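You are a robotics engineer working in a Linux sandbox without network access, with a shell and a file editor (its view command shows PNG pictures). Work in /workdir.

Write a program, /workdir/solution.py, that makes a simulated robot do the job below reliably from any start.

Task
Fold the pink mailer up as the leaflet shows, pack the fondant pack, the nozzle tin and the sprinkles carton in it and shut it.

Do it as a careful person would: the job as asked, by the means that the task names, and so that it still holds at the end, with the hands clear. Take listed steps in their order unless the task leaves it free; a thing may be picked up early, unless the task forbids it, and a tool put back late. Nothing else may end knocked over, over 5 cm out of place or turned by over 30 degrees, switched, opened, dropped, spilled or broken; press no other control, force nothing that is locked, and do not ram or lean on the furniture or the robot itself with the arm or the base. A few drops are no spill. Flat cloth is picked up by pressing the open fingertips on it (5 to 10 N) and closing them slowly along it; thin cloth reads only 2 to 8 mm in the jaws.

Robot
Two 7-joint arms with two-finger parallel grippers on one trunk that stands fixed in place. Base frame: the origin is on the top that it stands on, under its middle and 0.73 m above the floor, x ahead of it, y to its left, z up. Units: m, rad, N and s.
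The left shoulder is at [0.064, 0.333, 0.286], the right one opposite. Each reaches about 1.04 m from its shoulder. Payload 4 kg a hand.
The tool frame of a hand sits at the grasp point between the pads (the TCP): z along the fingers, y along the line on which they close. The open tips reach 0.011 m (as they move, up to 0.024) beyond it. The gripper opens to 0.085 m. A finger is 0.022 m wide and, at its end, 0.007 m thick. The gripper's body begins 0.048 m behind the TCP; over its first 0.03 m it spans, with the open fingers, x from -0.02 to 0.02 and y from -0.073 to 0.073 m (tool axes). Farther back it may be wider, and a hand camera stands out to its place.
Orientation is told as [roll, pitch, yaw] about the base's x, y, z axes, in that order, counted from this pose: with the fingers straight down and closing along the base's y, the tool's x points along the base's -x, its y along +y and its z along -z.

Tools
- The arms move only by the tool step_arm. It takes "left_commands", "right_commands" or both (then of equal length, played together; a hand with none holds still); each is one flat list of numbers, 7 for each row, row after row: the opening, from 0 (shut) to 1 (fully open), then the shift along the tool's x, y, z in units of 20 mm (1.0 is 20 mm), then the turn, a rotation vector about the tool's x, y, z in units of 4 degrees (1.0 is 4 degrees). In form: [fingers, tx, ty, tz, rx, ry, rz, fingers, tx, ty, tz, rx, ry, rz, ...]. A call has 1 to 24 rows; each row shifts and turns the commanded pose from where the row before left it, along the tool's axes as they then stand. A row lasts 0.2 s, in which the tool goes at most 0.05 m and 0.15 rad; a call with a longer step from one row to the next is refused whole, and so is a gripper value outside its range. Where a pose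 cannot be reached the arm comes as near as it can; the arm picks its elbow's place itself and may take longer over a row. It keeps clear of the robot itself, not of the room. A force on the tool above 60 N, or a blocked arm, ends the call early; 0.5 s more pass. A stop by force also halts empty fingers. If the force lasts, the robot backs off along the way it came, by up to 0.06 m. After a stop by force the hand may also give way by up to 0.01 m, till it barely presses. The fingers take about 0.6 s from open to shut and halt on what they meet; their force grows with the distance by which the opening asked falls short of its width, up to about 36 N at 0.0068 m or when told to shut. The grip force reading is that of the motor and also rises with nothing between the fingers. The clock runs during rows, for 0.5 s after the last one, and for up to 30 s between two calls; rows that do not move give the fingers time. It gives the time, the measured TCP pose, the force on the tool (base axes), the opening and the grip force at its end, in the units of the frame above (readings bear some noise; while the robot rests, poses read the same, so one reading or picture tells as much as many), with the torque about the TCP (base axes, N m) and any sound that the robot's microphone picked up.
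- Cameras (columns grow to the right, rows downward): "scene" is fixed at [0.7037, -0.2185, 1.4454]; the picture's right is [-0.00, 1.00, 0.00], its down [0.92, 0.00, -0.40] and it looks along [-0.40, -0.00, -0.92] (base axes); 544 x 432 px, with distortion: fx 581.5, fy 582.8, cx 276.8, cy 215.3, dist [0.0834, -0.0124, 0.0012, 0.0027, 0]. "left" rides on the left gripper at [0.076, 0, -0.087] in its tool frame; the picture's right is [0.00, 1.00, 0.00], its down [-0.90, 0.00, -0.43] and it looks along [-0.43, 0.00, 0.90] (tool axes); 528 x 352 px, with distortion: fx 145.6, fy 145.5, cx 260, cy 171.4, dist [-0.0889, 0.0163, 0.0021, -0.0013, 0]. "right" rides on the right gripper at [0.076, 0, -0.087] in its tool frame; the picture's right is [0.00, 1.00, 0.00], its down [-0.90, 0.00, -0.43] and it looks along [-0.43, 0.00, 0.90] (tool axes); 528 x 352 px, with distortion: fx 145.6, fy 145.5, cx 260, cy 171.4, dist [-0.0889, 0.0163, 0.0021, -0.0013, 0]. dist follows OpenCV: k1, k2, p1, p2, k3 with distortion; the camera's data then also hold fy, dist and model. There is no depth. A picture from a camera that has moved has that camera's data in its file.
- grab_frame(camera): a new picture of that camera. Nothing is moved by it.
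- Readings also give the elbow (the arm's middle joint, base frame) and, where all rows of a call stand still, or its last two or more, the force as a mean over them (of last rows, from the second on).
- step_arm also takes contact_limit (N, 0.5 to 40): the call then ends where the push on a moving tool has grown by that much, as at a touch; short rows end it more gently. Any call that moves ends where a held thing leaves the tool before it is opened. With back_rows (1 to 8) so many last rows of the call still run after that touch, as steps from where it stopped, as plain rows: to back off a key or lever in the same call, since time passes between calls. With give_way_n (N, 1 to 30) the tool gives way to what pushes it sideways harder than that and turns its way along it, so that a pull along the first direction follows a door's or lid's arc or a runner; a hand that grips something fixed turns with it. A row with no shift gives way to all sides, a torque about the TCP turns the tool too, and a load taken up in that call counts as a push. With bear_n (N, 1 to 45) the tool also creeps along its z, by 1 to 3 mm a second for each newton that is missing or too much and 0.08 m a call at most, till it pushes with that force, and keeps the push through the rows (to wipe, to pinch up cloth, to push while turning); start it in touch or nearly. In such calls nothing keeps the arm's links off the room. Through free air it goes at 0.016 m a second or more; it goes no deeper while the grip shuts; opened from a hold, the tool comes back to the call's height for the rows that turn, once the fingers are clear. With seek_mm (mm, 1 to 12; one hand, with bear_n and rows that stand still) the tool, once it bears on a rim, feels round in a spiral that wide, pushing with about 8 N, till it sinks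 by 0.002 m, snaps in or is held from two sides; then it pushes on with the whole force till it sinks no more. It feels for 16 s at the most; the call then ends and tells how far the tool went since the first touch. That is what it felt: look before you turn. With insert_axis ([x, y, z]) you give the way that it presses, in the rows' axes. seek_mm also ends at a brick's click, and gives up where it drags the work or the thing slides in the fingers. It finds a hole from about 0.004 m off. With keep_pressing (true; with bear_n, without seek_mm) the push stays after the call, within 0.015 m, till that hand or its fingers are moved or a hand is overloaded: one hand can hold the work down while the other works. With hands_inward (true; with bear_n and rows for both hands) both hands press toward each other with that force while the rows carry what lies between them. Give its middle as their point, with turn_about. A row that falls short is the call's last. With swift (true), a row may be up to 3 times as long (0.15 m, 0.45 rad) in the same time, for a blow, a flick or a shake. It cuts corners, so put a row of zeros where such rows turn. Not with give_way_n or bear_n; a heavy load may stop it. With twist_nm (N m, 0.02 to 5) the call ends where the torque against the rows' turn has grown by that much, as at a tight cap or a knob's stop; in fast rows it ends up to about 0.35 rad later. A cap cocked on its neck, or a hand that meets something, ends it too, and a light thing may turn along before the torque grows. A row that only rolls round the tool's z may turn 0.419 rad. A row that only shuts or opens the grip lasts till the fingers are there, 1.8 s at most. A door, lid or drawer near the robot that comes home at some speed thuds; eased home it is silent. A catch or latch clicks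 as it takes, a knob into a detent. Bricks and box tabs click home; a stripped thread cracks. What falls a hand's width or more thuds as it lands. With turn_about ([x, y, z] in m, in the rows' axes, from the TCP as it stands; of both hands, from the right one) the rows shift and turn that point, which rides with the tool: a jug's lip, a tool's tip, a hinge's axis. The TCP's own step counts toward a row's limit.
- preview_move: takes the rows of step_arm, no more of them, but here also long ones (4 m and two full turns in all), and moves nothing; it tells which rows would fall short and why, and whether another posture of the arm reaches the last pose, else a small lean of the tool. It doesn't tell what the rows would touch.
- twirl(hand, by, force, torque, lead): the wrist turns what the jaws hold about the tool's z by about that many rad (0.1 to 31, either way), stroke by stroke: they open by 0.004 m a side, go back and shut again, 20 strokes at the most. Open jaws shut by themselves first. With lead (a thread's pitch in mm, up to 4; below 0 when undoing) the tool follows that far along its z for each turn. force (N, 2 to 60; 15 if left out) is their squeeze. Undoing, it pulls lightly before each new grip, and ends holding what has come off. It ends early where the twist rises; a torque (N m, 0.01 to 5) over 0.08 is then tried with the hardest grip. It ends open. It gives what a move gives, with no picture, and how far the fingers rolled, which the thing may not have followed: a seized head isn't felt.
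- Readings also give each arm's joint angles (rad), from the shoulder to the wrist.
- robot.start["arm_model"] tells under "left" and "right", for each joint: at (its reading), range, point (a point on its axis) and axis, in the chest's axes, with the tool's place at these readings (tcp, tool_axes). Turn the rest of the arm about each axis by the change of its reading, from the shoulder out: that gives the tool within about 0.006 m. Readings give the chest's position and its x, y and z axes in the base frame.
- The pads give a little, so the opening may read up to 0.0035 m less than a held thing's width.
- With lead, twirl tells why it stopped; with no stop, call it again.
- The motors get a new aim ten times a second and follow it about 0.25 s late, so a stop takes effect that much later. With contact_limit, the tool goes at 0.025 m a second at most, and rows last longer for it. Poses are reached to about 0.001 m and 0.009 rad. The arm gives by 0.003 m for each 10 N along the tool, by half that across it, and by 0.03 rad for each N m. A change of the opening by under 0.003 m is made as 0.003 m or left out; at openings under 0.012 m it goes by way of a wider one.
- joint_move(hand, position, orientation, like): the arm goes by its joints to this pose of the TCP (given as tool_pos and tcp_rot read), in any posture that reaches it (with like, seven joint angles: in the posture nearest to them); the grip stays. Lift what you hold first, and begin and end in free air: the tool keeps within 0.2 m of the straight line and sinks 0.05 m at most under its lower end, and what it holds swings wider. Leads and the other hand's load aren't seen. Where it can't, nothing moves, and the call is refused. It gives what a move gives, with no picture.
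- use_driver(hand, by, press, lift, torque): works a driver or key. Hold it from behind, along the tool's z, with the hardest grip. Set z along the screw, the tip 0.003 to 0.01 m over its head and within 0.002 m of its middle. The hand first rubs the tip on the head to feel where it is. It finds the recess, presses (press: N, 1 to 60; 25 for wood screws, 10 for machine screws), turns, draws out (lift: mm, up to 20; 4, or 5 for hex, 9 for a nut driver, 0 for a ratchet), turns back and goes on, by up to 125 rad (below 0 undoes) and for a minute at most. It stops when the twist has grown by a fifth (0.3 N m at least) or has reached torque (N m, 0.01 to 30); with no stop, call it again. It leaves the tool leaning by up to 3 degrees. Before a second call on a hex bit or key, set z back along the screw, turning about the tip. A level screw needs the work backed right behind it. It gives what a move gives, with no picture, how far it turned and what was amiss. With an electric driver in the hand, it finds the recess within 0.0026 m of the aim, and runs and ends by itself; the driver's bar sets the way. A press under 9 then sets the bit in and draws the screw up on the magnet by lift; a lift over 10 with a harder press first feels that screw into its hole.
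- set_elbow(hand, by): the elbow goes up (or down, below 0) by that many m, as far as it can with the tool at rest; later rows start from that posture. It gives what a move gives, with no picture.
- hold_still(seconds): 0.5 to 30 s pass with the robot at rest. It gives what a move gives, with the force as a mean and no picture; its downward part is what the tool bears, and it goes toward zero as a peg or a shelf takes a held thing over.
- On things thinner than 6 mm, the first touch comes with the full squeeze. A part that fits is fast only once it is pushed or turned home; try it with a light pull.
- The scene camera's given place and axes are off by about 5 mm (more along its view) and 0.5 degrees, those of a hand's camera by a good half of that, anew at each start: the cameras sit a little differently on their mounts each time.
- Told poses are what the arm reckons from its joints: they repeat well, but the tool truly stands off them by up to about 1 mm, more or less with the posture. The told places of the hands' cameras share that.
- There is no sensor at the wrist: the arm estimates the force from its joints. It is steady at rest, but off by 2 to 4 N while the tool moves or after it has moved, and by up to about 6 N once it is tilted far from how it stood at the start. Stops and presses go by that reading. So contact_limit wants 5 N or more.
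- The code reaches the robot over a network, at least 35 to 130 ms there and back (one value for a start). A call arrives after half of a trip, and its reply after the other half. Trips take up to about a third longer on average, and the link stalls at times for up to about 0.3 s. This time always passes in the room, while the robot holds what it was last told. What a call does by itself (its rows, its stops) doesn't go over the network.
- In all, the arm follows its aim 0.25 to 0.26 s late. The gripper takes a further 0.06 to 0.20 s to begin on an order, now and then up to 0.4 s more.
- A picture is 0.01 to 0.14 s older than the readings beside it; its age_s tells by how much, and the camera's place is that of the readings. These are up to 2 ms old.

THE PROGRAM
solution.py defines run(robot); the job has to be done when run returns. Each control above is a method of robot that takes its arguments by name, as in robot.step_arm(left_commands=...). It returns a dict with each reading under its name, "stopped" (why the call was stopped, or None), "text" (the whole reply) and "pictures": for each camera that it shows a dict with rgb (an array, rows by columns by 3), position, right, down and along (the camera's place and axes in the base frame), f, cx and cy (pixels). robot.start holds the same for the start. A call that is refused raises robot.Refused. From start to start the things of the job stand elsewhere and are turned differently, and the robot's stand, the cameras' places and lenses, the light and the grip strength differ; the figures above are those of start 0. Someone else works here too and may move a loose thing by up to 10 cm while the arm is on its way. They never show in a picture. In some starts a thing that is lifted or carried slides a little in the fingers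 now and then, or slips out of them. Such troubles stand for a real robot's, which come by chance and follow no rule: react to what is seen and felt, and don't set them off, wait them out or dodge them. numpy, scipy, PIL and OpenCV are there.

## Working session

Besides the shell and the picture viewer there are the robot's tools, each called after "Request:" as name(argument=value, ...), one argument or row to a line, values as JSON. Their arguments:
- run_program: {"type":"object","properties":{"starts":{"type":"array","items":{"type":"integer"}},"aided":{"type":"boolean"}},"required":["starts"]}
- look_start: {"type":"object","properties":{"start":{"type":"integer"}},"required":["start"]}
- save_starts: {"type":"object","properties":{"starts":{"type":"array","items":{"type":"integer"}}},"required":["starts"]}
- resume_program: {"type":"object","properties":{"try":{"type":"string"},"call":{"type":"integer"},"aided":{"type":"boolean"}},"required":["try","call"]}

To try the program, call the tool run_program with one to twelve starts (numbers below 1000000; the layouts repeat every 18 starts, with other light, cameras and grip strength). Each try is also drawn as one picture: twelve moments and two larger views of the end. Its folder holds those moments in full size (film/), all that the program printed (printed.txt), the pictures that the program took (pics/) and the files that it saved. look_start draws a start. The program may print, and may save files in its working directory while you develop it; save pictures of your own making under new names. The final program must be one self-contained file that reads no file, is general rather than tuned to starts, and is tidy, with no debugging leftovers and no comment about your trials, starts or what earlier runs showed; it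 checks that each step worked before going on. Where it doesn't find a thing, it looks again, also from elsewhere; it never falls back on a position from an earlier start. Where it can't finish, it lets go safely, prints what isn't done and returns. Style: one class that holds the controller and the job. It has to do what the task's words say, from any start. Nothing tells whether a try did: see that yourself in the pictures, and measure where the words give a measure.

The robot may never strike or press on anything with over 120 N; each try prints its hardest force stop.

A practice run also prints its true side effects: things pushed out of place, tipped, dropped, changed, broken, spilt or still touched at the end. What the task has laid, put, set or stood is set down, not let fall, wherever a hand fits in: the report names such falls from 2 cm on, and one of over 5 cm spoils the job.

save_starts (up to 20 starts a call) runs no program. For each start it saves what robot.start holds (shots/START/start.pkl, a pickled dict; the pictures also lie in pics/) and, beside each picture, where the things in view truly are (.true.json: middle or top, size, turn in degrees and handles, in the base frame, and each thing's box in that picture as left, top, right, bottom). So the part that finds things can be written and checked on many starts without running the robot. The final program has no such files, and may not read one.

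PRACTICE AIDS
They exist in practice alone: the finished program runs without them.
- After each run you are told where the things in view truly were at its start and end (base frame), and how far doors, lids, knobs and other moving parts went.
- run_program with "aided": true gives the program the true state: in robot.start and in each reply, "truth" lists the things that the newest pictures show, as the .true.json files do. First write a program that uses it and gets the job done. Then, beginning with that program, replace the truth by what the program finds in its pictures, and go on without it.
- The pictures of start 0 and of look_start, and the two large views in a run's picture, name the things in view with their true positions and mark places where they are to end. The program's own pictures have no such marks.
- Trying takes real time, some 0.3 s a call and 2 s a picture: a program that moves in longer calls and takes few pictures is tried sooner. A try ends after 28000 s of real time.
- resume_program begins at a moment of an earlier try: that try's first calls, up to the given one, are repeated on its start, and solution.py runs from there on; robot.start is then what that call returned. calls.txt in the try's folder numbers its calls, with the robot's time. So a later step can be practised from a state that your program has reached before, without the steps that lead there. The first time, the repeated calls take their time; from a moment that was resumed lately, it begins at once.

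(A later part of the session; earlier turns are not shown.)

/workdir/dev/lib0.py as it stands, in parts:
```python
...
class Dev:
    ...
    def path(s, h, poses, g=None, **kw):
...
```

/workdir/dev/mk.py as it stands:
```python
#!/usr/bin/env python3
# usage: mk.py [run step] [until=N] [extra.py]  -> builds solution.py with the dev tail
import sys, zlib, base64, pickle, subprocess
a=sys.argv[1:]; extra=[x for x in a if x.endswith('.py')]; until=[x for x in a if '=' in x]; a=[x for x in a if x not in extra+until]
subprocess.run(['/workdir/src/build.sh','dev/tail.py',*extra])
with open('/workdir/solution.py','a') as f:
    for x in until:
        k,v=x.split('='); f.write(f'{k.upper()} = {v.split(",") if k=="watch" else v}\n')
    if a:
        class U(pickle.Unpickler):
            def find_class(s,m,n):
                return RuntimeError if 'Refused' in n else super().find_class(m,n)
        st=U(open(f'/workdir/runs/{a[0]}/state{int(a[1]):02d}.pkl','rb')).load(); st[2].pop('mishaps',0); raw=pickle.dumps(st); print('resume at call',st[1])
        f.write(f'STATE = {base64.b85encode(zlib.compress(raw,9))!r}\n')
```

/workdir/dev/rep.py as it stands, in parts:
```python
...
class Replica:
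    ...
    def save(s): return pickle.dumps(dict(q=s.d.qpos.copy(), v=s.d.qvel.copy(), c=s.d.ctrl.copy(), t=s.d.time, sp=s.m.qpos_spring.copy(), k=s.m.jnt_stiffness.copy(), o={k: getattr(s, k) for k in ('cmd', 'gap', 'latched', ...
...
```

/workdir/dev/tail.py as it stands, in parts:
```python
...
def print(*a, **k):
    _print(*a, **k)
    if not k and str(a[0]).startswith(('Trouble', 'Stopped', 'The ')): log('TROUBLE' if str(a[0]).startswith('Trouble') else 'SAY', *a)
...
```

```bash
cd /workdir; for s in 085_start161 084_start146; do echo $s; awk '{printf "%s:%s:%s ", $1,$2,substr($4,1,4)} END{print ""}' runs/$s/calls.txt | cut -c1-4300 | cut -c1200-; done; cat dev/tail.py | head -120
```

```text
085_start161
.3:step 92:144.8:step 93:146.6:step 94:149.4:step 95:153.1:hold 96:154.1:step 97:155.3:step 98:156.7:step 99:156.9:grab 100:157.1:grab 101:157.3:grab 102:163.1:step 103:167.0:step 104:168.9:join 105:170.0:step 106:172.4:step 107:172.5:grab 108:172.7:grab 109:174.3:step 110:176.0:step 111:176.9:step 112:177.7:step 113:179.2:step 114:182.6:step 115:186.2:hold 116:188.0:step 117:188.9:step 118:189.7:step 119:190.6:step 120:190.7:grab 121:190.9:grab 122:191.1:grab 123:194.0:step 124:195.2:step 125:200.7:step 126:200.8:grab 127:201.0:grab 128:202.6:step 129:203.9:step 130:205.7:step 131:206.9:step 132:208.0:step 133:213.7:step 134:215.2:step 135:219.0:step 136:219.2:grab 137:219.4:grab 138:221.1:step 139:222.1:step 140:222.9:step 141:223.8:step 142:226.0:step 143:227.4:step 144:233.2:step 145:236.8:hold 146:239.2:step 147:239.4:grab 148:239.6:grab 149:239.8:grab 150:242.5:step 151:244.1:step 152:245.8:step 153:249.8:step 154:253.4:hold 155:255.3:step 156:255.4:grab 157:255.7:grab 158:255.9:grab 159:258.5:step 160:260.1:step 161:261.8:step 162:262.9:step 163:263.9:step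 164:265.1:step 165:267.4:step 166:268.6:step 167:270.9:step 168:274.7:step 169:278.6:step 170:278.7:grab 171:278.9:grab 172:279.1:grab 173:283.1:step 174:284.5:step 175:290.0:step 176:290.1:grab 177:290.3:grab 178:292.0:step 179:293.4:step 180:295.3:step 181:296.5:step 182:297.7:step 183:303.2:step 184:304.4:step 185:308.3:step 186:308.4:grab 187:308.6:grab 188:310.3:step 189:311.4:step 190:312.2:step 191:313.0:step 192:315.3:step 193:317.1:step 194:318.9:step 195:321.4:step 196:323.2:step 197:326.8:hold 198:328.1:step 199:328.2:grab 200:328.4:grab 201:328.7:grab 202:330.1:step 203:331.0:step 204:331.8:step 205:333.3:step 206:337.1:step 207:337.2:grab 208:337.5:grab 209:339.2:step 210:340.2:step 211:341.0:step 212:342.4:step 213:344.6:step 214:346.1:step 215:351.8:step 216:355.4:hold 217:357.7:step 218:357.8:grab 219:358.0:grab 220:358.2:grab 221:361.0:step 222:362.7:step 223:364.3:step 224:368.3:step 225:372.0:hold 226:373.9:step 227:374.0:grab 228:374.2:grab 229:374.5:grab 230:377.2:step 231:378.9:step 232:380.5:step 233:383.0:step 234:384.8:step 235:388.5:hold 236:389.7:step 237:389.8:grab 238:390.1:grab 239:390.3:grab 240:391.8:step 241:393.3:step 242:397.1:step 243:399.1:join 244:400.3:step 245:405.8:step 246:405.9:grab 247:406.1:grab 248:407.8:step 249:409.0:step 250:410.9:step 251:412.5:step 252:413.6:step 253:419.0:step 254:420.3:step 255:424.3:step 256:424.4:grab 257:424.6:grab 258:426.3:step 259:427.6:step 260:429.8:step 261:431.2:step 262:432.5:step 263:434.1:step 264:435.2:step 265:436.6:step 266:438.7:step 267:439.9:step 268:441.6:step 269:442.6:step 270:444.8:step 271:445.0:grab 272:445.2:grab 273:445.4:grab 274:447.4:step 275:448.7:step 276:451.7:step 277:453.2:step 278:454.2:step 279:456.5:step 280:458.3:step 281:458.4:grab 282:458.7:grab 283:460.2:step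 284:462.4:step 285:462.6:grab 286:462.8:grab 287:464.9:step 288:466.3:step 289:468.2:step 290:470.8:hold 291:472.0:step 292:472.2:grab 293:472.4:grab 294:472.6:grab 295:474.8:step 296:476.2:step 297:479.4:hold 298:480.9:s
084_start146
rab 92:146.0:step 93:149.7:step 94:150.7:step 95:153.0:step 96:153.1:grab 97:153.2:grab 98:154.8:step 99:155.8:step 100:156.6:step 101:157.3:step 102:158.7:step 103:162.1:step 104:165.7:hold 105:167.3:step 106:168.3:step 107:169.5:step 108:169.5:grab 109:169.7:grab 110:169.9:grab 111:174.2:step 112:174.3:grab 113:174.5:grab 114:176.0:step 115:177.0:step 116:177.8:step 117:178.6:step 118:180.8:step 119:182.1:step 120:187.8:step 121:191.4:hold 122:193.5:step 123:193.6:grab 124:193.8:grab 125:193.9:grab 126:196.8:step 127:198.3:step 128:199.9:step 129:203.9:step 130:207.5:hold 131:209.2:step 132:209.3:grab 133:209.5:grab 134:209.6:grab 135:212.3:step 136:213.9:step 137:215.5:step 138:217.8:step 139:219.1:step 140:220.3:step 141:221.5:step 142:223.7:step 143:224.8:step 144:227.0:step 145:230.8:step 146:232.7:join 147:234.6:join 148:238.4:step 149:238.4:grab 150:238.6:grab 151:238.8:grab 152:242.8:step 153:244.4:step 154:249.8:step 155:249.9:grab 156:250.1:grab 157:251.7:step 158:253.0:step 159:254.8:step 160:256.0:step 161:257.0:step 162:262.4:step 163:263.6:step 164:267.4:step 165:267.5:grab 166:267.6:grab 167:269.2:step 168:270.2:step 169:271.0:step 170:271.8:step 171:273.9:step 172:275.5:step 173:277.1:step 174:279.5:step 175:281.2:step 176:284.8:hold 177:286.0:step 178:286.1:grab 179:286.2:grab 180:286.4:grab 181:288.1:step 182:289.0:step 183:290.4:step 184:294.2:step 185:294.2:grab 186:294.4:grab 187:296.1:step 188:297.1:step 189:297.8:step 190:300.0:step 191:301.4:step 192:307.0:step 193:310.6:hold 194:312.8:step 195:312.8:grab 196:313.0:grab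 197:313.2:grab 198:315.9:step 199:317.5:step 200:319.1:step 201:323.0:step 202:326.6:hold 203:328.4:step 204:328.4:grab 205:328.6:grab 206:328.8:grab 207:331.6:step 208:333.1:step 209:334.7:step 210:337.1:step 211:338.9:step 212:342.4:hold 213:343.6:step 214:343.7:grab 215:343.8:grab 216:344.0:grab 217:345.7:step 218:346.6:step 219:350.4:step 220:352.3:join 221:353.2:step 222:358.6:step 223:358.7:grab 224:358.8:grab 225:360.5:step 226:361.9:step 227:364.9:step 228:366.0:step 229:367.0:step 230:372.4:step 231:373.6:step 232:377.3:step 233:377.4:grab 234:377.6:grab 235:379.2:step 236:380.4:step 237:382.7:step 238:384.1:step 239:385.2:step 240:386.9:step 241:387.9:step 242:389.2:step 243:391.2:step 244:392.4:step 245:394.0:step 246:394.9:step 247:397.1:step 248:397.1:grab 249:397.3:grab 250:397.4:grab 251:399.5:step 252:400.7:step 253:403.7:step 254:405.1:step 255:406.0:step 256:408.2:step 257:410.0:step 258:410.1:grab 259:410.2:grab 260:411.7:step 261:414.0:step 262:414.1:grab 263:414.3:grab 264:416.5:step 265:417.9:step 266:419.7:step 267:422.2:hold 268:423.4:step 269:423.6:grab 270:423.8:grab 271:424.0:grab 272:426.2:step 273:427.6:step 274:430.7:hold 275:432.0:step 276:432.1:grab 277:432.3:grab 278:432.4:grab 279:434.3:step 280:436.1:step 281:440.1:set_ 282:441.5:step 283:443.5:step 284:445.1:step 285:446.4:step 286:448.0:step 287:448.7:step 288:449.5:step 289:451.9:step 290:452.8:step 291:454.0:step 292:454.7:step 293:455.9:step 294:456.7:step 295:457.6:step 296:458.6:step 297:460.2:hold 298:461.8:step 


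import pickle, time, sys, zlib, base64, copy
np.set_printoptions(precision=1, suppress=True, linewidth=220)
TRUE = {'front': 'front wall', 'back': 'back wall', 'lid': 'lid', 'tuck': 'tuck flap'}
for k, s in ((1, 'right'), (-1, 'left')):
    TRUE.update({(a, k): f'{s} {b}' for a, b in (('front ear', 'front ear'), ('back ear', 'back ear'), ('outer', 'outer wall'), ('rim', 'wall top'), ('inner', 'inner wall'), ('wing', 'lid wing'))})
short = lambda n: n if isinstance(n, str) else ''.join(w[:2] for w in n[0].split()) + '+-'[n[1] < 0]
STATE = None; UNTIL = None; WATCH = (); SILL = False
def log(*a):
    with open('log.txt', 'a') as f: print(*a, file=f)
_print = print
def print(*a, **k):
    _print(*a, **k)
    if not k and str(a[0]).startswith(('Trouble', 'Stopped', 'The ')): log('TROUBLE' if str(a[0]).startswith('Trouble') else 'SAY', *a)
def where():
    f = sys._getframe(1); out = []
    while f:
        n = f.f_code.co_name
        if n not in ('send', 'play', 'move', 'note', 'where', 'attempt', 'step', 'run', '<lambda>', '<listcomp>', 'call', 'report'): out.append(f'{n}:{f.f_lineno}' if len(out) == 0 else n)
        if n == 'attempt': break
        f = f.f_back
    return '<'.join(out[:3])
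class Count:
    def __init__(s, robot): s.robot = robot; s.start = robot.start; s.Refused = robot.Refused; s.n = 0
    def __getattr__(s, name):
        def call(**k):
            s.n += 1; return getattr(s.robot, name)(**k)
        return call
class Dev(MailerJob):
    keep = True; said = {}; quiet = False
    def __init__(s, robot):
        s.T = {}; s.fresh = set(); s.dump = []; s.shots = 0; s.sill = {}; super().__init__(Count(robot))
    def note(s, rep):
        for t in rep.get('truth') or []: s.T[t['name']] = t; s.fresh.add(t['name'])
        ex = [l for l in rep.get('text', '').split('\n') if l and not l.startswith(('left_', 'right_', 'chest', 'time', 'left joints', 'right joints', 'stops so far', 'hardest press'))]
        r = super().note(rep)
        if s.quiet: return r
        if not rep.get('pictures') and hasattr(s, 'belief'):
            out = f"   c{s.robot.n} t{rep.get('time', 0):.0f} {where().rsplit('<', 1)[0]}"
            for h in HANDS:
                P = s.measured(h); key = (tuple(P[:3, 3].round()), round(s.opening(h)))
                if s.said.get(h) != key or abs(np.array(s.last[h + '_ft_force'])).max() > 6:
                    out += f" |{h[0].upper()} {carry(np.linalg.inv(s.box), P[:3, 3] + tip_reach(min(85, s.opening(h))) * P[:3, 2]).round().astype(int)} g{s.opening(h):.0f} F{np.round(s.box[:3, :3].T @ s.last[h + '_ft_force']).astype(int)}"
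                s.said[h] = key
                E = 1000 * np.array(s.last[h + '_elbow']); W = (P @ WRIST)[:3]
                A = np.array([(*p, 50) for a, b in ((SHOULDER[h], E), (E, W), (W, W + 200 * P[:3, 2])) for p in np.linspace(a, b, 8)]); A = np.vstack([A, hand_balls(P, 40)])
                c = (np.hypot(np.maximum(467 - A[:, 0], 0), np.maximum(np.abs(A[:, 2] - 382) - 28, 0)) - A[:, 3]).min(); q = np.degrees(s.last[h + '_joint angles'])
                if c < 20 and SILL or abs(q[6]) > 165: out += f" SILL{h[0]}{c:.0f} q{q.round().astype(int)}"
            if any(w in where() for w in WATCH) and s.T and not where().startswith('grip'):
                s.fresh = set()
                for c in CAMERAS:
                    if c == 'scene' or s.target[c][2, 3] < 140:
                        for t in s.robot.grab_frame(camera=c).get('truth') or []: s.T[t['name']] = t; s.fresh.add(t['name'])
                if 'pink mailer' in s.fresh: out += f" floor{carry(np.linalg.inv(s.box), 1000 * np.array(s.T['pink mailer']['centre'])).round().astype(int)}"
                for n, k in TRUE.items():
                    if 'pink mailer ' + k in s.fresh:
                        t = s.T['pink mailer ' + k]['now']
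                        if abs(t - s.said.get(('w', n), 0)) > 1: out += f' {short(n)}={t:.0f}'; s.said['w', n] = t
            log(out, (str(ex)[:230] if ex else '').replace('; the commanded pose is now the measured one', '').replace('stopped in ', ''))
        return r
    def view(s, camera, picture):
        v = super().view(camera, picture); s.shots += 1; v.n = s.shots
        if s.keep:
            pickle.dump(dict(camera=camera, picture={**picture, 'rgb': cv2.imencode('.png', np.asarray(picture['rgb'], np.uint8))[1]}, last={k: x for k, x in s.last.items() if k not in ('pictures', 'truth')}, T=s.T, belief=s.belief, expected=s.expected, white=s.white, things=s.things), open(f'view{s.shots:03d}.pkl', 'wb'))
        return v
    def true_pose(s):
        m = s.T['pink mailer']; a = m['yaw']
        for n, k, o in (('front wall', -1, 0), ('back wall', 1, 0), ('left outer wall', 1, -90), ('right outer wall', -1, -90)):
            t = s.T.get('pink mailer ' + n)
            if t and 'pink mailer ' + n in s.fresh: b = heading(k * np.array(t['axis'])) + o; a = a + np.clip(wrap(b - a), -.5, .5) if abs(wrap(b - a)) < 3 else b; break
        return np.array([1000 * m['centre'][0], 1000 * m['centre'][1], a])
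    def report(s, tag):
        b = s.site; out = f"{tag} t{s.last['time']:.0f} v{s.shots} at{b}"
        if s.T and 'pink mailer' in s.T:
            e = b - s.true_pose(); e[2] = wrap(e[2]); out += f" err{e}{'' if 'pink mailer' in s.fresh else 'OLD'}"
        for n, k in TRUE.items():
            if 'pink mailer ' + k in s.fresh or not s.T:
                t = s.T['pink mailer ' + k]['now'] if s.T else np.nan; key = (round(np.nan_to_num(t) / 3), round(s.belief[n] / 3))
                if s.said.get(n, (0, 0)) != key: out += f" {short(n)}={t:.0f}/{s.belief[n]:.0f}"
                s.said[n] = key
        s.fresh = set(); log(out)
    def thing_errors(s, names=ITEMS):
        for n, t in s.things.items():
            if n in s.T and n in names:
                T = s.T[n]; log('  THING', n, (1000 * np.array(T['centre'])).round(), T['yaw'], 'err', np.array([*(t.pose[:2, 3] - 1000 * np.array(T['centre'][:2])), wrap(2 * (heading(t.pose[:, 0]) - T['yaw'])) / 2]), f'm{t.misfit:.2f}')
    def locate(s, views, *a, **k):
        t = time.process_time(); r = super().locate(views, *a, **k); s.quiet or s.report(f' LOOK {where()} {"".join(v.camera[0] for v in views)} d{r[0]:.1f} m{r[1]:.3f} cpu{time.process_time() - t:.1f}'); return r
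    def gauge(s, name, *a, **k):
        r = super().gauge(name, *a, **k); s.quiet or log(f' GAUGE {short(name)} {r:.0f}'); return r
    def survey(s):
        super().survey(); s.report('SURVEY'); s.thing_errors()
    def fit_thing(s, name, views, place, size):
        t = super().fit_thing(name, views, place, size)
        if not s.quiet and 'pick_up' in where():
            T = s.T.get(name); log(' FIT', name, t and (t.pose[:2, 3].round(1), round(heading(t.pose[:, 0])), round(t.misfit, 2)), T and ((1000 * np.array(T['centre'])).round(), T['yaw']))
        return t
    def pick_up(s, name, g, *a, **k):
        log(f' PICK {name} at {s.things[name].pose[:2, 3]} {g.hand} angle {g.angle} lean {np.degrees(np.arcsin(-g.hold[0, 2])):.0f} cost {g.cost:.0f} for {where()}'); super().pick_up(name, g, *a, **k)
    SKIP = ('robot', 'mishaps', 'last', 'edge_points', 'face_points', 'T', 'fresh', 'dump', 'sill')
    def checkpoint(s, i):
        d = {k: v for k, v in s.__dict__.items() if k not in s.SKIP}
        d['overview'] = [SimpleNamespace(camera=v.camera, told=v.told, f=v.f, centre=v.centre, ground=v.ground.astype(np.int8)) for v in s.overview]
        pickle.dump((i, s.robot.n, d), open(f'state{i:02d}.pkl', 'wb'))
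    def steps(s):
        steps = super().steps(); first = 0
        if STATE:
            first, s.robot.n, d = pickle.loads(zlib.decompress(base64.b85decode(STATE))); d.pop('mishaps', 0); s.__dict__.update(d)
        def wrapped(i, what, step):
            def call(again):
                if not again: s.checkpoint(i)
                log(f'STEP {i} {what} c{s.robot.n} t{s.last["time"]:.0f}' + ' AGAIN' * again); return step(again)
            return call
        return [(st[0], wrapped(i, *st[:2]), *st[2:]) for i, st in enumerate(steps)][first:UNTIL]
def run(robot):
    job = Dev(robot); job.run(); job.photo('scene'); job.report('END'); print('end', job.robot.n, job.last['time'])
def truth(s, tag='', names=None):
    s.fresh = set()
    for c in CAMERAS:
        for t in s.robot.grab_frame(camera=c).get('truth') or []: s.T[t['name']] = t; s.fresh.add(t['name'])
```

```bash
cd /workdir; grep -n "^SIDES\|^HANDS\|^PLACES" -A1 src/a_head.py; python dev/mk.py until=6; cat dev/lg.sh
```

```text
17:HANDS = ('left', 'right')
18-CAMERAS = (*HANDS, 'scene')
19:SIDES = (1, -1)
20-SITE = ('x', 'y', 'yaw')
--
68:PLACES = {'flat': (300, 0, 90), 'raising': (315, -58, 120), 'raised': (235, -70, 90), 'first end': (206, -88, 90),
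69-          'second end': (235, 112, 70), 'packing': (245, 0, 90), 'shutting': (166, -90, 90)}
1811 solution.py
#!/bin/bash
# lg.sh run [width]: compact log
sed 's/ SILL[lr][-0-9]* q\[[^]]*\]//g; s/<[a-z]*_end//; s/^   //; s/ t[0-9]* / /; s/locate:[0-9]*<look<//; s/cpu[0-9.]* //; s/  */ /g; s/\[ /[/g; s/the held thing left the tool/HTL/; s/out of reach, approached as far as the arm can/OOR/' /workdir/runs/$1/log.txt | cut -c1-${2:-170}
```

Request:
run_program(
  starts=[146,161,163],
  aided=true,
)

```text
start 146: the program ran to its end; ended at 440 s after 291 calls; force stops 0; side effects: none; picture: runs/086_start146/film.png
truly, at the start (base frame, m): pink mailer middle [0.237, -0.083, 0.002], turned 91.0 degrees; fondant pack middle [0.224, -0.478, 0.012], turned 23.0 degrees; pink mailer inside top [0.233, -0.083, 0.003], turned 91.0 degrees; nozzle tin middle [0.321, 0.142, 0.011], turned -121.0 degrees; sprinkles carton middle [0.111, 0.137, 0.013], turned -138.0 degrees; pink mailer right front ear middle [0.318, 0.044, 0.002], turned to -0.0 degrees (shut 90.0, open 0.0); pink mailer front wall middle [0.322, -0.081, 0.002], turned to 0.0 degrees (shut 90.0, open 0.0); pink mailer right outer wall middle [0.234, 0.05, 0.002], turned to -0.0 degrees (shut 90.0, open 0.0); pink mailer right wall top middle [0.233, 0.082, 0.002], turned to 0.0 degrees (shut 90.0, open 0.0); pink mailer right inner wall middle [0.233, 0.114, 0.002], turned to 0.0 degrees (shut 90.0, open 0.0); pink mailer left front ear middle [0.324, -0.206, 0.002], turned to -0.0 degrees (shut 90.0, open 0.0); pink mailer right back ear middle [0.15, 0.04, 0.002], turned to 0.0 degrees (shut 90.0, open 0.0); pink mailer back wall middle [0.151, -0.085, 0.002], turned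 to -0.0 degrees (shut 90.0, open 0.0); pink mailer left inner wall middle [0.242, -0.279, 0.002], turned to 0.0 degrees (shut 90.0, open 0.0); pink mailer left outer wall middle [0.24, -0.215, 0.002], turned to -0.0 degrees (shut 90.0, open 0.0); pink mailer left wall top middle [0.241, -0.247, 0.002], turned to 0.0 degrees (shut 90.0, open 0.0)
truly, at the end (base frame, m): pink mailer middle [0.198, -0.084, 0.002], turned 95.0 degrees; fondant pack middle [0.224, -0.478, 0.012], turned 23.0 degrees; pink mailer inside top [0.194, -0.084, 0.003], turned 95.0 degrees; nozzle tin middle [0.292, 0.33, 0.011], turned 180.0 degrees; sprinkles carton middle [0.29, -0.38, 0.013], turned 59.0 degrees; pink mailer left inner wall middle [0.213, -0.247, 0.032], turned to 88.0 degrees (shut 90.0, open 0.0); pink mailer left front ear middle [0.24, -0.182, 0.03], turned to 85.7 degrees (shut 90.0, open 0.0); pink mailer left lid wing middle [0.149, -0.202, 0.115], turned to 0.2 degrees (shut 90.0, open 0.0); pink mailer left outer wall middle [0.21, -0.216, 0.002], turned to 0.7 degrees (shut 90.0, open 0.0); pink mailer left back ear middle [0.175, -0.188, 0.03], turned to 85.1 degrees (shut 90.0, open 0.0); pink mailer front wall middle [0.256, -0.079, 0.03], turned to 87.8 degrees (shut 90.0, open 0.0); pink mailer tuck flap middle [0.137, -0.089, 0.195], turned to -0.0 degrees (shut 90.0, open 0.0); pink mailer lid middle [0.139, -0.089, 0.114], turned to -0.0 degrees (shut 90.0, open 0.0); pink mailer back wall middle [0.141, -0.089, 0.031], turned to 88.4 degrees (shut 90.0, open 0.0); pink mailer right front ear middle [0.222, 0.019, 0.03], turned to 89.5 degrees (shut 90.0, open 0.0); pink mailer right wall top middle [0.19, 0.016, 0.059], turned to 91.4 degrees (shut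 90.0, open 0.0)
truly, parts that move: pink mailer right front ear turns from 90 (shut) to 0 (open) degrees: -0 at the start, -9.6 to 150.5 on the way, 89.5 at the end; pink mailer front wall turns from 90 (shut) to 0 (open) degrees: 0 at the start, 0 to 139.4 on the way, 87.8 at the end; pink mailer right outer wall turns from 90 (shut) to 0 (open) degrees: -0 at the start, -0.1 to 90.5 on the way, 89.5 at the end; pink mailer right wall top turns from 90 (shut) to 0 (open) degrees: 0 at the start, 0 to 94.1 on the way, 91.4 at the end; pink mailer right inner wall turns from 90 (shut) to 0 (open) degrees: 0 at the start, 0 to 154.3 on the way, 87.9 at the end; pink mailer left front ear turns from 90 (shut) to 0 (open) degrees: -0 at the start, -0.7 to 151.3 on the way, 85.7 at the end; pink mailer right back ear turns from 90 (shut) to 0 (open) degrees: 0 at the start, 0 to 150.6 on the way, 89.5 at the end; pink mailer back wall turns from 90 (shut) to 0 (open) degrees: -0 at the start, -0 to 88.5 on the way, 88.4 at the end
Trouble while moving the sprinkles carton aside: stopped in row 1 (right hand): the held thing left the tool; the commanded pose is now the measured one.
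The mailer is folded, packed and shut.
end 291 440.3

start 161: the program ran to its end; ended at 464 s after 285 calls; force stops 0; side effects: none; picture: runs/086_start161/film.png
truly, at the start (base frame, m): pink mailer middle [0.253, -0.153, 0.002], turned 80.0 degrees; fondant pack middle [0.082, -0.568, 0.012], turned -22.0 degrees; pink mailer inside top [0.249, -0.152, 0.003], turned 80.0 degrees; nozzle tin middle [0.193, 0.161, 0.011], turned -140.0 degrees; sprinkles carton middle [0.089, 0.131, 0.013], turned -6.0 degrees; pink mailer left front ear middle [0.314, -0.291, 0.002], turned to -0.0 degrees (shut 90.0, open 0.0); pink mailer left inner wall middle [0.218, -0.347, 0.002], turned to 0.0 degrees (shut 90.0, open 0.0); pink mailer left wall top middle [0.224, -0.315, 0.002], turned to 0.0 degrees (shut 90.0, open 0.0); pink mailer right front ear middle [0.358, -0.045, 0.002], turned to -0.0 degrees (shut 90.0, open 0.0); pink mailer left outer wall middle [0.229, -0.284, 0.002], turned to -0.0 degrees (shut 90.0, open 0.0); pink mailer front wall middle [0.337, -0.168, 0.002], turned to 0.0 degrees (shut 90.0, open 0.0); pink mailer right outer wall middle [0.276, -0.023, 0.002], turned to -0.0 degrees (shut 90.0, open 0.0); pink mailer right wall top middle [0.282, 0.009, 0.002], turned to 0.0 degrees (shut 90.0, open 0.0); pink mailer right inner wall middle [0.288, 0.04, 0.002], turned to 0.0 degrees (shut 90.0, open 0.0); pink mailer left back ear middle [0.148, -0.261, 0.002], turned to 0.0 degrees (shut 90.0, open 0.0)
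truly, at the end (base frame, m): pink mailer middle [0.205, -0.087, 0.002], turned 92.0 degrees; fondant pack middle [0.082, -0.568, 0.012], turned -22.0 degrees; pink mailer inside top [0.201, -0.087, 0.003], turned 92.0 degrees; nozzle tin middle [0.292, 0.33, 0.011], turned -179.0 degrees; sprinkles carton middle [0.219, 0.379, 0.013], turned 30.0 degrees; pink mailer left inner wall middle [0.21, -0.25, 0.032], turned to 88.2 degrees (shut 90.0, open 0.0); pink mailer left front ear middle [0.241, -0.188, 0.03], turned to 85.3 degrees (shut 90.0, open 0.0); pink mailer left wall top middle [0.21, -0.251, 0.003], turned to 10.3 degrees (shut 90.0, open 0.0); pink mailer left lid wing middle [0.146, -0.202, 0.115], turned to 0.2 degrees (shut 90.0, open 0.0); pink mailer left outer wall middle [0.209, -0.219, 0.002], turned to 0.6 degrees (shut 90.0, open 0.0); pink mailer left back ear middle [0.175, -0.189, 0.03], turned to 86.1 degrees (shut 90.0, open 0.0); pink mailer front wall middle [0.262, -0.085, 0.03], turned to 87.8 degrees (shut 90.0, open 0.0); pink mailer tuck flap middle [0.138, -0.089, 0.195], turned to -0.0 degrees (shut 90.0, open 0.0); pink mailer lid middle [0.142, -0.089, 0.114], turned to -0.0 degrees (shut 90.0, open 0.0); pink mailer back wall middle [0.147, -0.088, 0.031], turned to 86.9 degrees (shut 90.0, open 0.0); pink mailer right front ear middle [0.234, 0.014, 0.03], turned to 89.5 degrees (shut 90.0, open 0.0)
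truly, parts that move: pink mailer left front ear turns from 90 (shut) to 0 (open) degrees: -0 at the start, -13 to 150.3 on the way, 85.3 at the end; pink mailer left inner wall turns from 90 (shut) to 0 (open) degrees: 0 at the start, 0 to 154.3 on the way, 88.2 at the end; pink mailer left wall top turns from 90 (shut) to 0 (open) degrees: 0 at the start, 0 to 24.4 on the way, 10.3 at the end; pink mailer right front ear turns from 90 (shut) to 0 (open) degrees: -0 at the start, -0.6 to 150.3 on the way, 89.5 at the end; pink mailer left outer wall turns from 90 (shut) to 0 (open) degrees: -0 at the start, -0.1 to 0.7 on the way, 0.6 at the end; pink mailer front wall turns from 90 (shut) to 0 (open) degrees: 0 at the start, 0 to 141.1 on the way, 87.8 at the end; pink mailer right outer wall turns from 90 (shut) to 0 (open) degrees: -0 at the start, -0.1 to 90.5 on the way, 89.5 at the end; pink mailer right wall top turns from 90 (shut) to 0 (open) degrees: 0 at the start, 0 to 94.1 on the way, 92 at the end
The mailer is folded, packed and shut.
end 285 463.4

start 163: the program ran to its end; ended at 458 s after 288 calls; force stops 0; side effects: none; picture: runs/086_start163/film.png
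truly, at the start (base frame, m): pink mailer middle [0.18, -0.076, 0.002], turned 121.0 degrees; fondant pack middle [0.189, -0.457, 0.012], turned -60.0 degrees; pink mailer inside top [0.177, -0.078, 0.003], turned 121.0 degrees; nozzle tin middle [0.237, 0.309, 0.011], turned 133.0 degrees; sprinkles carton middle [0.215, 0.18, 0.013], turned 107.0 degrees; pink mailer front wall middle [0.253, -0.032, 0.002], turned to 0.0 degrees (shut 90.0, open 0.0); pink mailer right front ear middle [0.188, 0.075, 0.002], turned to -0.0 degrees (shut 90.0, open 0.0); pink mailer left inner wall middle [0.281, -0.244, 0.002], turned to 0.0 degrees (shut 90.0, open 0.0); pink mailer left wall top middle [0.265, -0.217, 0.002], turned to 0.0 degrees (shut 90.0, open 0.0); pink mailer left front ear middle [0.317, -0.139, 0.002], turned to -0.0 degrees (shut 90.0, open 0.0); pink mailer left outer wall middle [0.248, -0.189, 0.002], turned to -0.0 degrees (shut 90.0, open 0.0); pink mailer right outer wall middle [0.112, 0.038, 0.002], turned to -0.0 degrees (shut 90.0, open 0.0); pink mailer right wall top middle [0.095, 0.066, 0.002], turned to 0.0 degrees (shut 90.0, open 0.0); pink mailer right inner wall middle [0.079, 0.093, 0.002], turned to 0.0 degrees (shut 90.0, open 0.0); pink mailer left back ear middle [0.172, -0.226, 0.002], turned to 0.0 degrees (shut 90.0, open 0.0)
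truly, at the end (base frame, m): pink mailer middle [0.206, -0.089, 0.002], turned 90.0 degrees; fondant pack middle [0.189, -0.457, 0.012], turned -60.0 degrees; pink mailer inside top [0.202, -0.089, 0.003], turned 90.0 degrees; nozzle tin middle [0.291, 0.355, 0.011], turned 121.0 degrees; sprinkles carton middle [0.256, 0.457, 0.013], turned -180.0 degrees; pink mailer left inner wall middle [0.207, -0.253, 0.032], turned to 88.0 degrees (shut 90.0, open 0.0); pink mailer left front ear middle [0.24, -0.191, 0.03], turned to 84.8 degrees (shut 90.0, open 0.0); pink mailer left wall top middle [0.207, -0.254, 0.003], turned to 9.1 degrees (shut 90.0, open 0.0); pink mailer left lid wing middle [0.148, -0.202, 0.115], turned to 0.3 degrees (shut 90.0, open 0.0); pink mailer left outer wall middle [0.207, -0.221, 0.002], turned to 0.5 degrees (shut 90.0, open 0.0); pink mailer left back ear middle [0.175, -0.191, 0.03], turned to 85.6 degrees (shut 90.0, open 0.0); pink mailer front wall middle [0.264, -0.089, 0.03], turned to 87.9 degrees (shut 90.0, open 0.0); pink mailer tuck flap middle [0.146, -0.089, 0.195], turned to 0.0 degrees (shut 90.0, open 0.0); pink mailer lid middle [0.148, -0.089, 0.114], turned to 0.0 degrees (shut 90.0, open 0.0); pink mailer back wall middle [0.149, -0.089, 0.031], turned to 88.8 degrees (shut 90.0, open 0.0); pink mailer right front ear middle [0.239, 0.012, 0.03], turned to 89.5 degrees (shut 90.0, open 0.0)
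truly, parts that move: pink mailer front wall turns from 90 (shut) to 0 (open) degrees: 0 at the start, 0 to 140.6 on the way, 87.9 at the end; pink mailer right front ear turns from 90 (shut) to 0 (open) degrees: -0 at the start, -12.1 to 150.1 on the way, 89.5 at the end; pink mailer left inner wall turns from 90 (shut) to 0 (open) degrees: 0 at the start, 0 to 154.3 on the way, 88 at the end; pink mailer left wall top turns from 90 (shut) to 0 (open) degrees: 0 at the start, 0 to 22.5 on the way, 9.1 at the end; pink mailer left front ear turns from 90 (shut) to 0 (open) degrees: -0 at the start, -12.1 to 149.5 on the way, 84.8 at the end; pink mailer left outer wall turns from 90 (shut) to 0 (open) degrees: -0 at the start, -0.1 to 0.6 on the way, 0.5 at the end; pink mailer right outer wall turns from 90 (shut) to 0 (open) degrees: -0 at the start, -0.1 to 90.6 on the way, 89.5 at the end; pink mailer right wall top turns from 90 (shut) to 0 (open) degrees: 0 at the start, 0 to 94 on the way, 90.9 at the end
The mailer is folded, packed and shut.
end 288 458.2
```

```bash
cd /workdir; cp dev/plain_084.py solution.py; for s in 146 161 163; do echo == $s; grep -n "TROUBLE" runs/086_start$s/log.txt | cut -c1-200; done
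```

```text
== 146
39:TROUBLE Trouble while moving the sprinkles carton aside: stopped in row 1 (right hand): the held thing left the tool; the commanded pose is now the measured one.
== 161
== 163
```

```bash
cd /workdir; for s in 146 161 163; do echo == $s; dev/lg.sh 086_start$s 150 | grep -E "fold_inner|press_rim|press:" ; done; sed -n 143,160p src/a_head.py
```

```text
== 146
c150 travel:344<fold_inner |L [239 5 81] g0 F[-2 1 -1] |R [-34 61 4] g72 F[-5 2 23] 
c151 fold_inner:1334 |L [239 6 9] g0 F[-2 0 -1] |R [-34 61 4] g72 F[-5 2 23] 
c152 fold_inner:1335 |L [229 5 1] g0 F[16 -4 0] |R [-35 61 4] g72 F[-5 2 23] 
c153 fold_inner:1336 |L [213 6 39] g0 F[12 0 8] |R [-35 61 4] g72 F[-5 2 23] 
c154 fold_inner:1337 |L [134 5 8] g0 F[-2 1 4] |R [-35 61 4] g71 F[-6 2 22] 
c155 wait:292<fold_inner |L [134 5 8] g0 F[-2 1 4] |R [-35 61 4] g71 F[-6 2 22] 
c156 fold_inner:1340 |L [172 5 80] g0 F[-1 1 -1] |R [-35 61 4] g72 F[-6 1 22] 
c187 travel:344<fold_inner |L [33 62 4] g72 F[4 3 24] |R [-238 5 81] g0 F[2 1 -1] 
c188 fold_inner:1334 |L [33 62 4] g72 F[4 2 24] |R [-239 5 9] g0 F[1 1 1] 
c189 fold_inner:1335 |L [33 62 4] g72 F[3 2 24] |R [-228 5 1] g0 F[-17 -4 3] 
c190 fold_inner:1336 |L [34 63 4] g72 F[4 3 25] |R [-212 6 38] g0 F[-13 -4 8] 
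c191 fold_inner:1337 |L [34 63 4] g72 F[4 3 24] |R [-133 5 8] g0 F[1 0 6] 
c192 wait:292<fold_inner |L [34 63 4] g72 F[4 3 24] |R [-133 5 7] g0 F[1 -1 5] 
c193 fold_inner:1340 |L [34 63 4] g72 F[4 2 24] |R [-172 6 80] g0 F[2 0 0] 
c265 press_rim:1432 |L [93 29 31] g32 F[-1 5 14] |R [-103 28 23] g3 F[0 2 7] 
c266 press:1422<press_rim |L [93 29 30] g32 F[-2 5 14] |R [-103 28 23] g3 F[0 2 7] 
c267 press:1426<press_rim |L [94 29 30] g32 F[-1 4 21] |R [-103 28 23] g3 F[0 2 7] 
c268 press:1422<press_rim |L [103 29 29] g34 F[-14 4 16] |R [-102 28 23] g3 F[3 3 7] 
c269 press:1426<press_rim |L [104 28 28] g33 F[-13 3 19] |R [-102 28 23] g3 F[3 2 7] 
c270 press:1422<press_rim |L [109 28 28] g33 F[-15 2 18] |R [-101 27 23] g3 F[5 2 6] 
c271 press:1426<press_rim |L [109 28 27] g32 F[-15 3 20] |R [-101 27 23] g3 F[4 2 6] 
c272 press:1422<press_rim |L [113 28 28] g34 F[-18 3 15] |R [-101 27 23] g3 F[6 3 6] 
c273 press:1426<press_rim |L [113 28 27] g34 F[-16 4 21] |R [-100 27 23] g3 F[6 3 6] 
c274 press:1422<press_rim |L [113 28 27] g34 F[-17 3 21] |R [-100 27 23] g3 F[6 2 6] 
c275 press:1426<press_rim |L [113 28 26] g33 F[-16 3 36] |R [-100 27 23] g3 F[6 3 6] 
c276 press:1426<press_rim |L [113 27 24] g33 F[-14 3 49] |R [-100 27 23] g3 F[6 2 7] 
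c278 press_rim:1436 |L [105 27 20] g32 F[-11 3 40] |R [-100 27 23] g3 F[6 2 6] 
c279 press_rim:1438 |L [113 29 30] g32 F[-2 3 -2] |R [-101 26 23] g3 F[4 0 4] 
c280 press:1422<press_rim |L [112 28 24] g32 F[-1 3 17] 
c281 press:1426<press_rim |L [111 28 22] g32 F[3 4 33] 
c282 press:1426<press_rim |L [111 27 21] g32 F[4 3 40] 
c284 press_rim:1440 |L [94 29 40] g32 F[-2 3 -2] |R [-102 27 23] g3 F[2 1 4] 
== 161
c144 travel:344<fold_inner |L [240 5 81] g0 F[-2 3 0] |R [-33 61 4] g73 F[-4 0 23] 
c145 fold_inner:1334 |L [239 6 9] g0 F[-3 0 0] |R [-33 61 4] g73 F[-4 0 23] 
c146 fold_inner:1335 |L [228 6 0] g0 F[14 -3 1] |R [-34 61 4] g73 F[-5 0 23] 
c147 fold_inner:1336 |L [212 6 39] g0 F[11 -1 9] |R [-35 61 4] g73 F[-6 0 23] 
c148 fold_inner:1337 |L [133 5 8] g0 F[-4 0 4] |R [-35 61 4] g73 F[-6 0 23] 
c149 wait:292<fold_inner |R [-35 61 4] g73 F[-5 0 23] 
c150 fold_inner:1340 |L [172 6 80] g0 F[-1 0 -1] |R [-35 61 4] g73 F[-6 0 23] 
c181 travel:344<fold_inner |L [34 62 4] g73 F[1 2 24] |R [-239 5 81] g0 F[0 2 2] 
c182 fold_inner:1334 |L [34 62 4] g73 F[1 2 24] |R [-240 6 9] g0 F[-2 1 1] 
c183 fold_inner:1335 |L [34 62 4] g73 F[1 2 24] |R [-228 5 1] g0 F[-14 -2 6] 
c184 fold_inner:1336 |L [35 62 4] g73 F[2 3 24] |R [-213 5 38] g0 F[-14 -1 11] 
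c185 fold_inner:1337 |L [35 62 4] g73 F[2 3 24] |R [-134 4 8] g0 F[0 -1 7] 
c186 wait:292<fold_inner |L [35 62 4] g73 F[2 2 24] 
c187 fold_inner:1340 |L [35 62 4] g73 F[2 2 24] |R [-172 6 80] g0 F[0 0 0] 
c260 press_rim:1432 |L [94 30 30] g32 F[-4 0 11] |R [-102 29 24] g3 F[-3 2 12] 
c261 press:1422<press_rim |L [94 30 30] g32 F[-4 0 10] |R [-102 29 24] g3 F[-3 2 12] 
c262 press:1426<press_rim |L [94 30 29] g32 F[-4 0 18] |R [-102 29 24] g3 F[-3 2 12] 
c263 press:1422<press_rim |L [105 29 28] g34 F[-13 4 18] |R [-101 29 24] g3 F[-2 2 11] 
c264 press:1422<press_rim |L [111 28 28] g34 F[-15 4 14] |R [-100 28 24] g3 F[0 1 11] 
c265 press:1426<press_rim |L [111 28 28] g33 F[-13 4 22] |R [-100 28 24] g3 F[0 1 11] 
c266 press:1422<press_rim |L [113 28 29] g35 F[-19 2 19] |R [-99 28 24] g3 F[1 1 13] 
c267 press:1422<press_rim |L [113 28 29] g35 F[-20 1 19] |R [-99 28 24] g3 F[2 2 11] 
c268 press:1426<press_rim |L [113 27 27] g35 F[-17 2 34] |R [-99 28 24] g3 F[2 2 11] 
c269 press:1426<press_rim |L [112 27 25] g34 F[-14 2 44] |R [-99 28 24] g3 F[2 2 11] 
c270 press:1426<press_rim |L [112 27 24] g34 F[-15 3 49] |R [-99 28 24] g3 F[2 1 11] ['heard: click, click']
c272 press_rim:1436 |L [106 26 20] g32 F[-11 4 44] |R [-99 28 23] g3 F[2 0 10] 
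c273 press_rim:1438 |L [112 29 31] g32 F[-4 4 0] |R [-99 27 23] g3 F[0 -2 9] 
c274 press:1422<press_rim |L [111 28 24] g32 F[-4 3 15] |R [-100 27 23] g3 F[0 -2 9] 
c275 press:1426<press_rim |L [111 28 22] g32 F[-2 3 30] |R [-100 27 23] g3 F[0 -2 9] 
c276 press:1426<press_rim |L [111 27 22] g32 F[-1 3 41] |R [-100 27 23] g3 F[0 -2 9] 
c278 press_rim:1440 |L [95 30 41] g32 F[-3 1 -3] |R [-100 27 23] g3 F[-1 -1 8] 
== 163
c140 travel:344<fold_inner |L [240 6 82] g0 F[-1 1 -1] |R [-33 61 4] g70 F[-6 1 22] 
c141 fold_inner:1334 |L [239 6 9] g0 F[0 0 0] |R [-33 61 4] g70 F[-6 1 21] 
c142 fold_inner:1335 |L [228 6 1] g0 F[14 -3 -1] |R [-33 61 4] g70 F[-7 1 21] 
c143 fold_inner:1336 |L [212 6 39] g0 F[13 -1 8] |R [-34 61 4] g71 F[-7 1 22] 
c144 fold_inner:1337 |L [134 5 9] g0 F[-1 2 5] |R [-34 61 4] g70 F[-7 1 22] 
c145 wait:292<fold_inner |L [134 5 8] g0 F[-1 1 4] |R [-34 61 4] g71 F[-7 1 22] 
c146 fold_inner:1340 |L [172 5 81] g0 F[0 2 0] |R [-34 61 4] g71 F[-7 1 22] 
c177 travel:344<fold_inner |L [35 61 4] g71 F[5 3 26] |R [-239 5 81] g0 F[0 0 0] 
c178 fold_inner:1334 |L [35 61 4] g71 F[5 3 26] |R [-239 5 10] g0 F[0 0 0] 
c179 fold_inner:1335 |L [35 61 4] g71 F[5 3 26] |R [-228 5 1] g0 F[-15 -4 0] 
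c180 fold_inner:1336 |L [36 61 4] g71 F[5 3 26] |R [-213 5 39] g0 F[-13 -2 10] 
c181 fold_inner:1337 |L [35 61 4] g71 F[5 3 25] |R [-134 5 8] g0 F[1 0 4] 
c182 wait:292<fold_inner |L [35 61 4] g71 F[5 3 26] |R [-134 5 8] g0 F[1 1 4] 
c183 fold_inner:1340 |L [35 61 4] g72 F[5 3 26] |R [-171 5 80] g0 F[0 1 -1] 
c256 press_rim:1432 |L [94 29 31] g32 F[0 2 16] 
c257 press:1422<press_rim |L [94 29 31] g32 F[0 2 15] 
c258 press:1426<press_rim |L [94 29 31] g32 F[0 2 19] 
c259 press:1422<press_rim |L [106 28 29] g33 F[-11 2 18] |R [-100 27 22] g3 F[1 2 4] 
c260 press:1426<press_rim |L [106 28 28] g33 F[-10 0 20] 
c261 press:1422<press_rim |L [110 27 28] g33 F[-11 0 17] 
c262 press:1426<press_rim |L [111 27 27] g33 F[-10 0 21] 
c263 press:1422<press_rim |L [114 27 28] g34 F[-14 1 19] 
c264 press:1422<press_rim |L [114 27 28] g34 F[-15 1 19] 
c265 press:1426<press_rim |L [114 27 27] g33 F[-13 1 33] 
c266 press:1426<press_rim |L [114 26 25] g33 F[-10 1 49] 
c268 press:1422<press_rim |L [115 26 25] g34 F[-10 4 46] 
c270 press:1422<press_rim |L [114 27 24] g34 F[-12 3 40] |R [-99 26 22] g3 F[3 1 4] 
c271 press:1426<press_rim |L [114 27 24] g33 F[-14 4 47] 
c273 press:1422<press_rim |L [114 27 24] g34 F[-16 4 46] 
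c275 press_rim:1436 |L [105 27 20] g34 F[-11 3 48] |R [-99 26 22] g3 F[2 0 3] ['heard: click, click']
c276 press_rim:1438 |L [113 28 30] g32 F[-1 1 2] |R [-100 26 22] g3 F[1 0 4] 
c277 press:1422<press_rim |L [112 28 24] g32 F[-1 2 22] 
c278 press:1426<press_rim |L [111 27 22] g32 F[3 3 36] 
c279 press:1426<press_rim |L [111 27 21] g32 F[2 3 40] 
c281 press_rim:1440 |L [95 29 40] g32 F[-1 1 0] |R [-100 26 22] g3 F[-1 1 4] 
def glide(start, goal, count):
    """Places (x, y, yaw) from one to another; a half turn goes clockwise."""
    swing = wrap(goal[2] - start[2] + 60) - 60
    return np.linspace(start, (*goal[:2], start[2] + swing), count + 1)[1:]


def flap_path(length, radius, top, squeeze=10):
    """Where a finger's edge goes, as (distance out from the hinge, height), to lift a flat flap and to fold it over.

    The finger aims inside the flap's edge by `squeeze`, so that the flap rises with it by friction.
    """
    lift = [((length - squeeze) * cos(a), length * sin(a) - a / 10) for a in (0, 4, 8, 14, 20, 26, 32, 38, 44)]
    over = [(radius * cos(a) + 1.5 * sin(a), 1.5 + radius * sin(a) - 1.5 * cos(a)) for a in np.linspace(80, top, 7)]
    return lift, [(.45 * length, .75 * length)] + over


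def lid_frame(tilt):
    """The lid's frame on the standing back wall: the origin on its hinge and z along it."""
```

```bash
cd /workdir; python - <<'E'
from PIL import Image, ImageDraw
import glob,os
rows=[('085_start161',[156,157,158,170,171,172]),('084_start146',[132,133,134,149,150,151]),('085_start163',None)]
print(open('runs/085_start163/calls.txt').read().count('\n'))
os.system("awk '{printf \"%s:%s:%s \", $1,$2,substr($4,1,4)} END{print \"\"}' runs/085_start163/calls.txt | cut -c1500-2900")
M=Image.new('RGB',(1584,704))
for r,(d,ns) in enumerate(rows[:2]):
    for c,n in enumerate(ns[3:]):
        f=glob.glob(f'runs/{d}/pics/{n:03d}_*.png')[0]
        im=Image.open(f).convert('RGB').resize((528,352)); ImageDraw.Draw(im).text((4,4),f[5:],fill=(255,255,0)); M.paste(im,(c*528,r*352))
M.save('v/stops.png')
E
```

```text
:183.7:step 113:184.9:step 114:185.9:step 115:191.3:step 116:192.5:step 117:197.0:step 118:197.1:grab 119:197.3:grab 120:198.9:step 121:199.9:step 122:200.7:step 123:201.5:step 124:203.7:step 125:205.1:step 126:210.8:step 127:214.3:hold 128:216.6:step 129:216.6:grab 130:216.8:grab 131:217.0:grab 132:219.7:step 133:221.3:step 134:222.9:step 135:226.9:step 136:230.5:hold 137:232.3:step 138:232.4:grab 139:232.6:grab 140:232.7:grab 141:235.5:step 142:237.1:step 143:238.7:step 144:241.2:step 145:243.0:step 146:246.6:hold 147:247.8:step 148:247.9:grab 149:248.1:grab 150:248.2:grab 151:250.0:step 152:251.2:step 153:252.2:step 154:253.2:step 155:255.6:step 156:260.1:step 157:263.9:step 158:264.0:grab 159:264.2:grab 160:264.4:grab 161:268.3:step 162:269.9:step 163:273.7:step 164:273.8:grab 165:274.0:grab 166:275.6:step 167:276.6:step 168:277.4:step 169:278.2:step 170:280.4:step 171:282.0:step 172:283.6:step 173:286.0:step 174:287.8:step 175:291.4:hold 176:292.6:step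 177:292.7:grab 178:292.9:grab 179:293.0:grab 180:294.5:step 181:295.5:step 182:296.9:step 183:300.7:step 184:300.8:grab 185:301.0:grab 186:302.6:step 187:303.6:step 188:304.4:step 189:306.6:step 190:308.0:step 191:313.7:step 192:317.3:hold 193:319.5:step 194:319.6:grab 195:319.8:grab 196:320.0:grab 197:322.5:step 198:324.1:step 199:325.7:step 200:329.7:step 201:333.3:hold 202:335.1:step 203:335.2:grab 204:335.4:grab 205:335.6
567Traceback (most recent call last):
  File "<stdin>", line 9, in <module>
IndexError: list index out of range
```

```bash
cd /workdir; grep -h "TROUBLE" runs/07[6-9]*/log.txt runs/08*/log.txt 2>/dev/null | cut -c1-130 | sed 's/[-0-9]* degrees/N deg/; s/row [0-9]*/row/' | sort | uniq -c | sort -rn | head -20; ls runs/07[6-9]*/log.txt runs/08*/log.txt | wc -l; python - <<'E'
from PIL import Image, ImageDraw
import glob,os
rows=[('085_start163',[138,139,140]),('085_start163',[148,149,150]),('085_start161',[170,171,172])]
M=Image.new('RGB',(1584,352*3))
for r,(d,ns) in enumerate(rows):
    fs=sorted(f for f in glob.glob(f'runs/{d}/pics/*.png') if ns[0]-1<=int(os.path.basename(f)[:3])<=ns[-1]+1)
    for c,f in enumerate(fs[:3]):
        im=Image.open(f).convert('RGB').resize((528,352)); ImageDraw.Draw(im).text((4,4),f[5:],fill=(255,255,0)); M.paste(im,(c*528,r*352))
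M.save('v/stops.png')
E
```

```text
      7 TROUBLE Trouble while moving the sprinkles carton aside: there is no way to move the sprinkles carton.
      5 TROUBLE Trouble while moving the sprinkles carton aside: the sprinkles carton is not where it was.
      4 TROUBLE Trouble while moving the sprinkles carton aside: there was no way to take the sprinkles carton.
      4 TROUBLE Trouble while moving the nozzle tin aside: there was no way to take the nozzle tin.
      3 TROUBLE Trouble while moving the sprinkles carton aside: out of reach, approached as far as the arm can: row (row 14: the arm w
      2 TROUBLE Trouble while packing the sprinkles carton: injected drop.
      2 TROUBLE Trouble while moving the sprinkles carton aside: stopped in row (right hand): the held thing left the tool; the commande
      1 TROUBLE Trouble while packing the sprinkles carton: stopped in row (right hand): the held thing left the tool; the commanded pos
      1 TROUBLE Trouble while packing the nozzle tin: stopped in row (left hand): the held thing left the tool; the commanded pose is no
      1 TROUBLE Trouble while packing the nozzle tin: injected drop.
      1 TROUBLE Trouble while packing the fondant pack: the fondant pack is not where it was.
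      1 TROUBLE Trouble while packing the fondant pack: injected drop.
      1 TROUBLE Trouble while moving the sprinkles carton aside: stopped in row (left hand): the held thing left the tool; the commanded
      1 TROUBLE Trouble while moving the nozzle tin aside: stopped in row (left hand): the held thing left the tool; the commanded pose 
      1 TROUBLE Trouble while folding the front wall: stopped in row (left hand): the force on the tool passed its limit at 60 N (the re
      1 TROUBLE Trouble while creasing the flaps of an end: stopped in row (left hand): the force on the tool passed its limit at 60 N (
26
```

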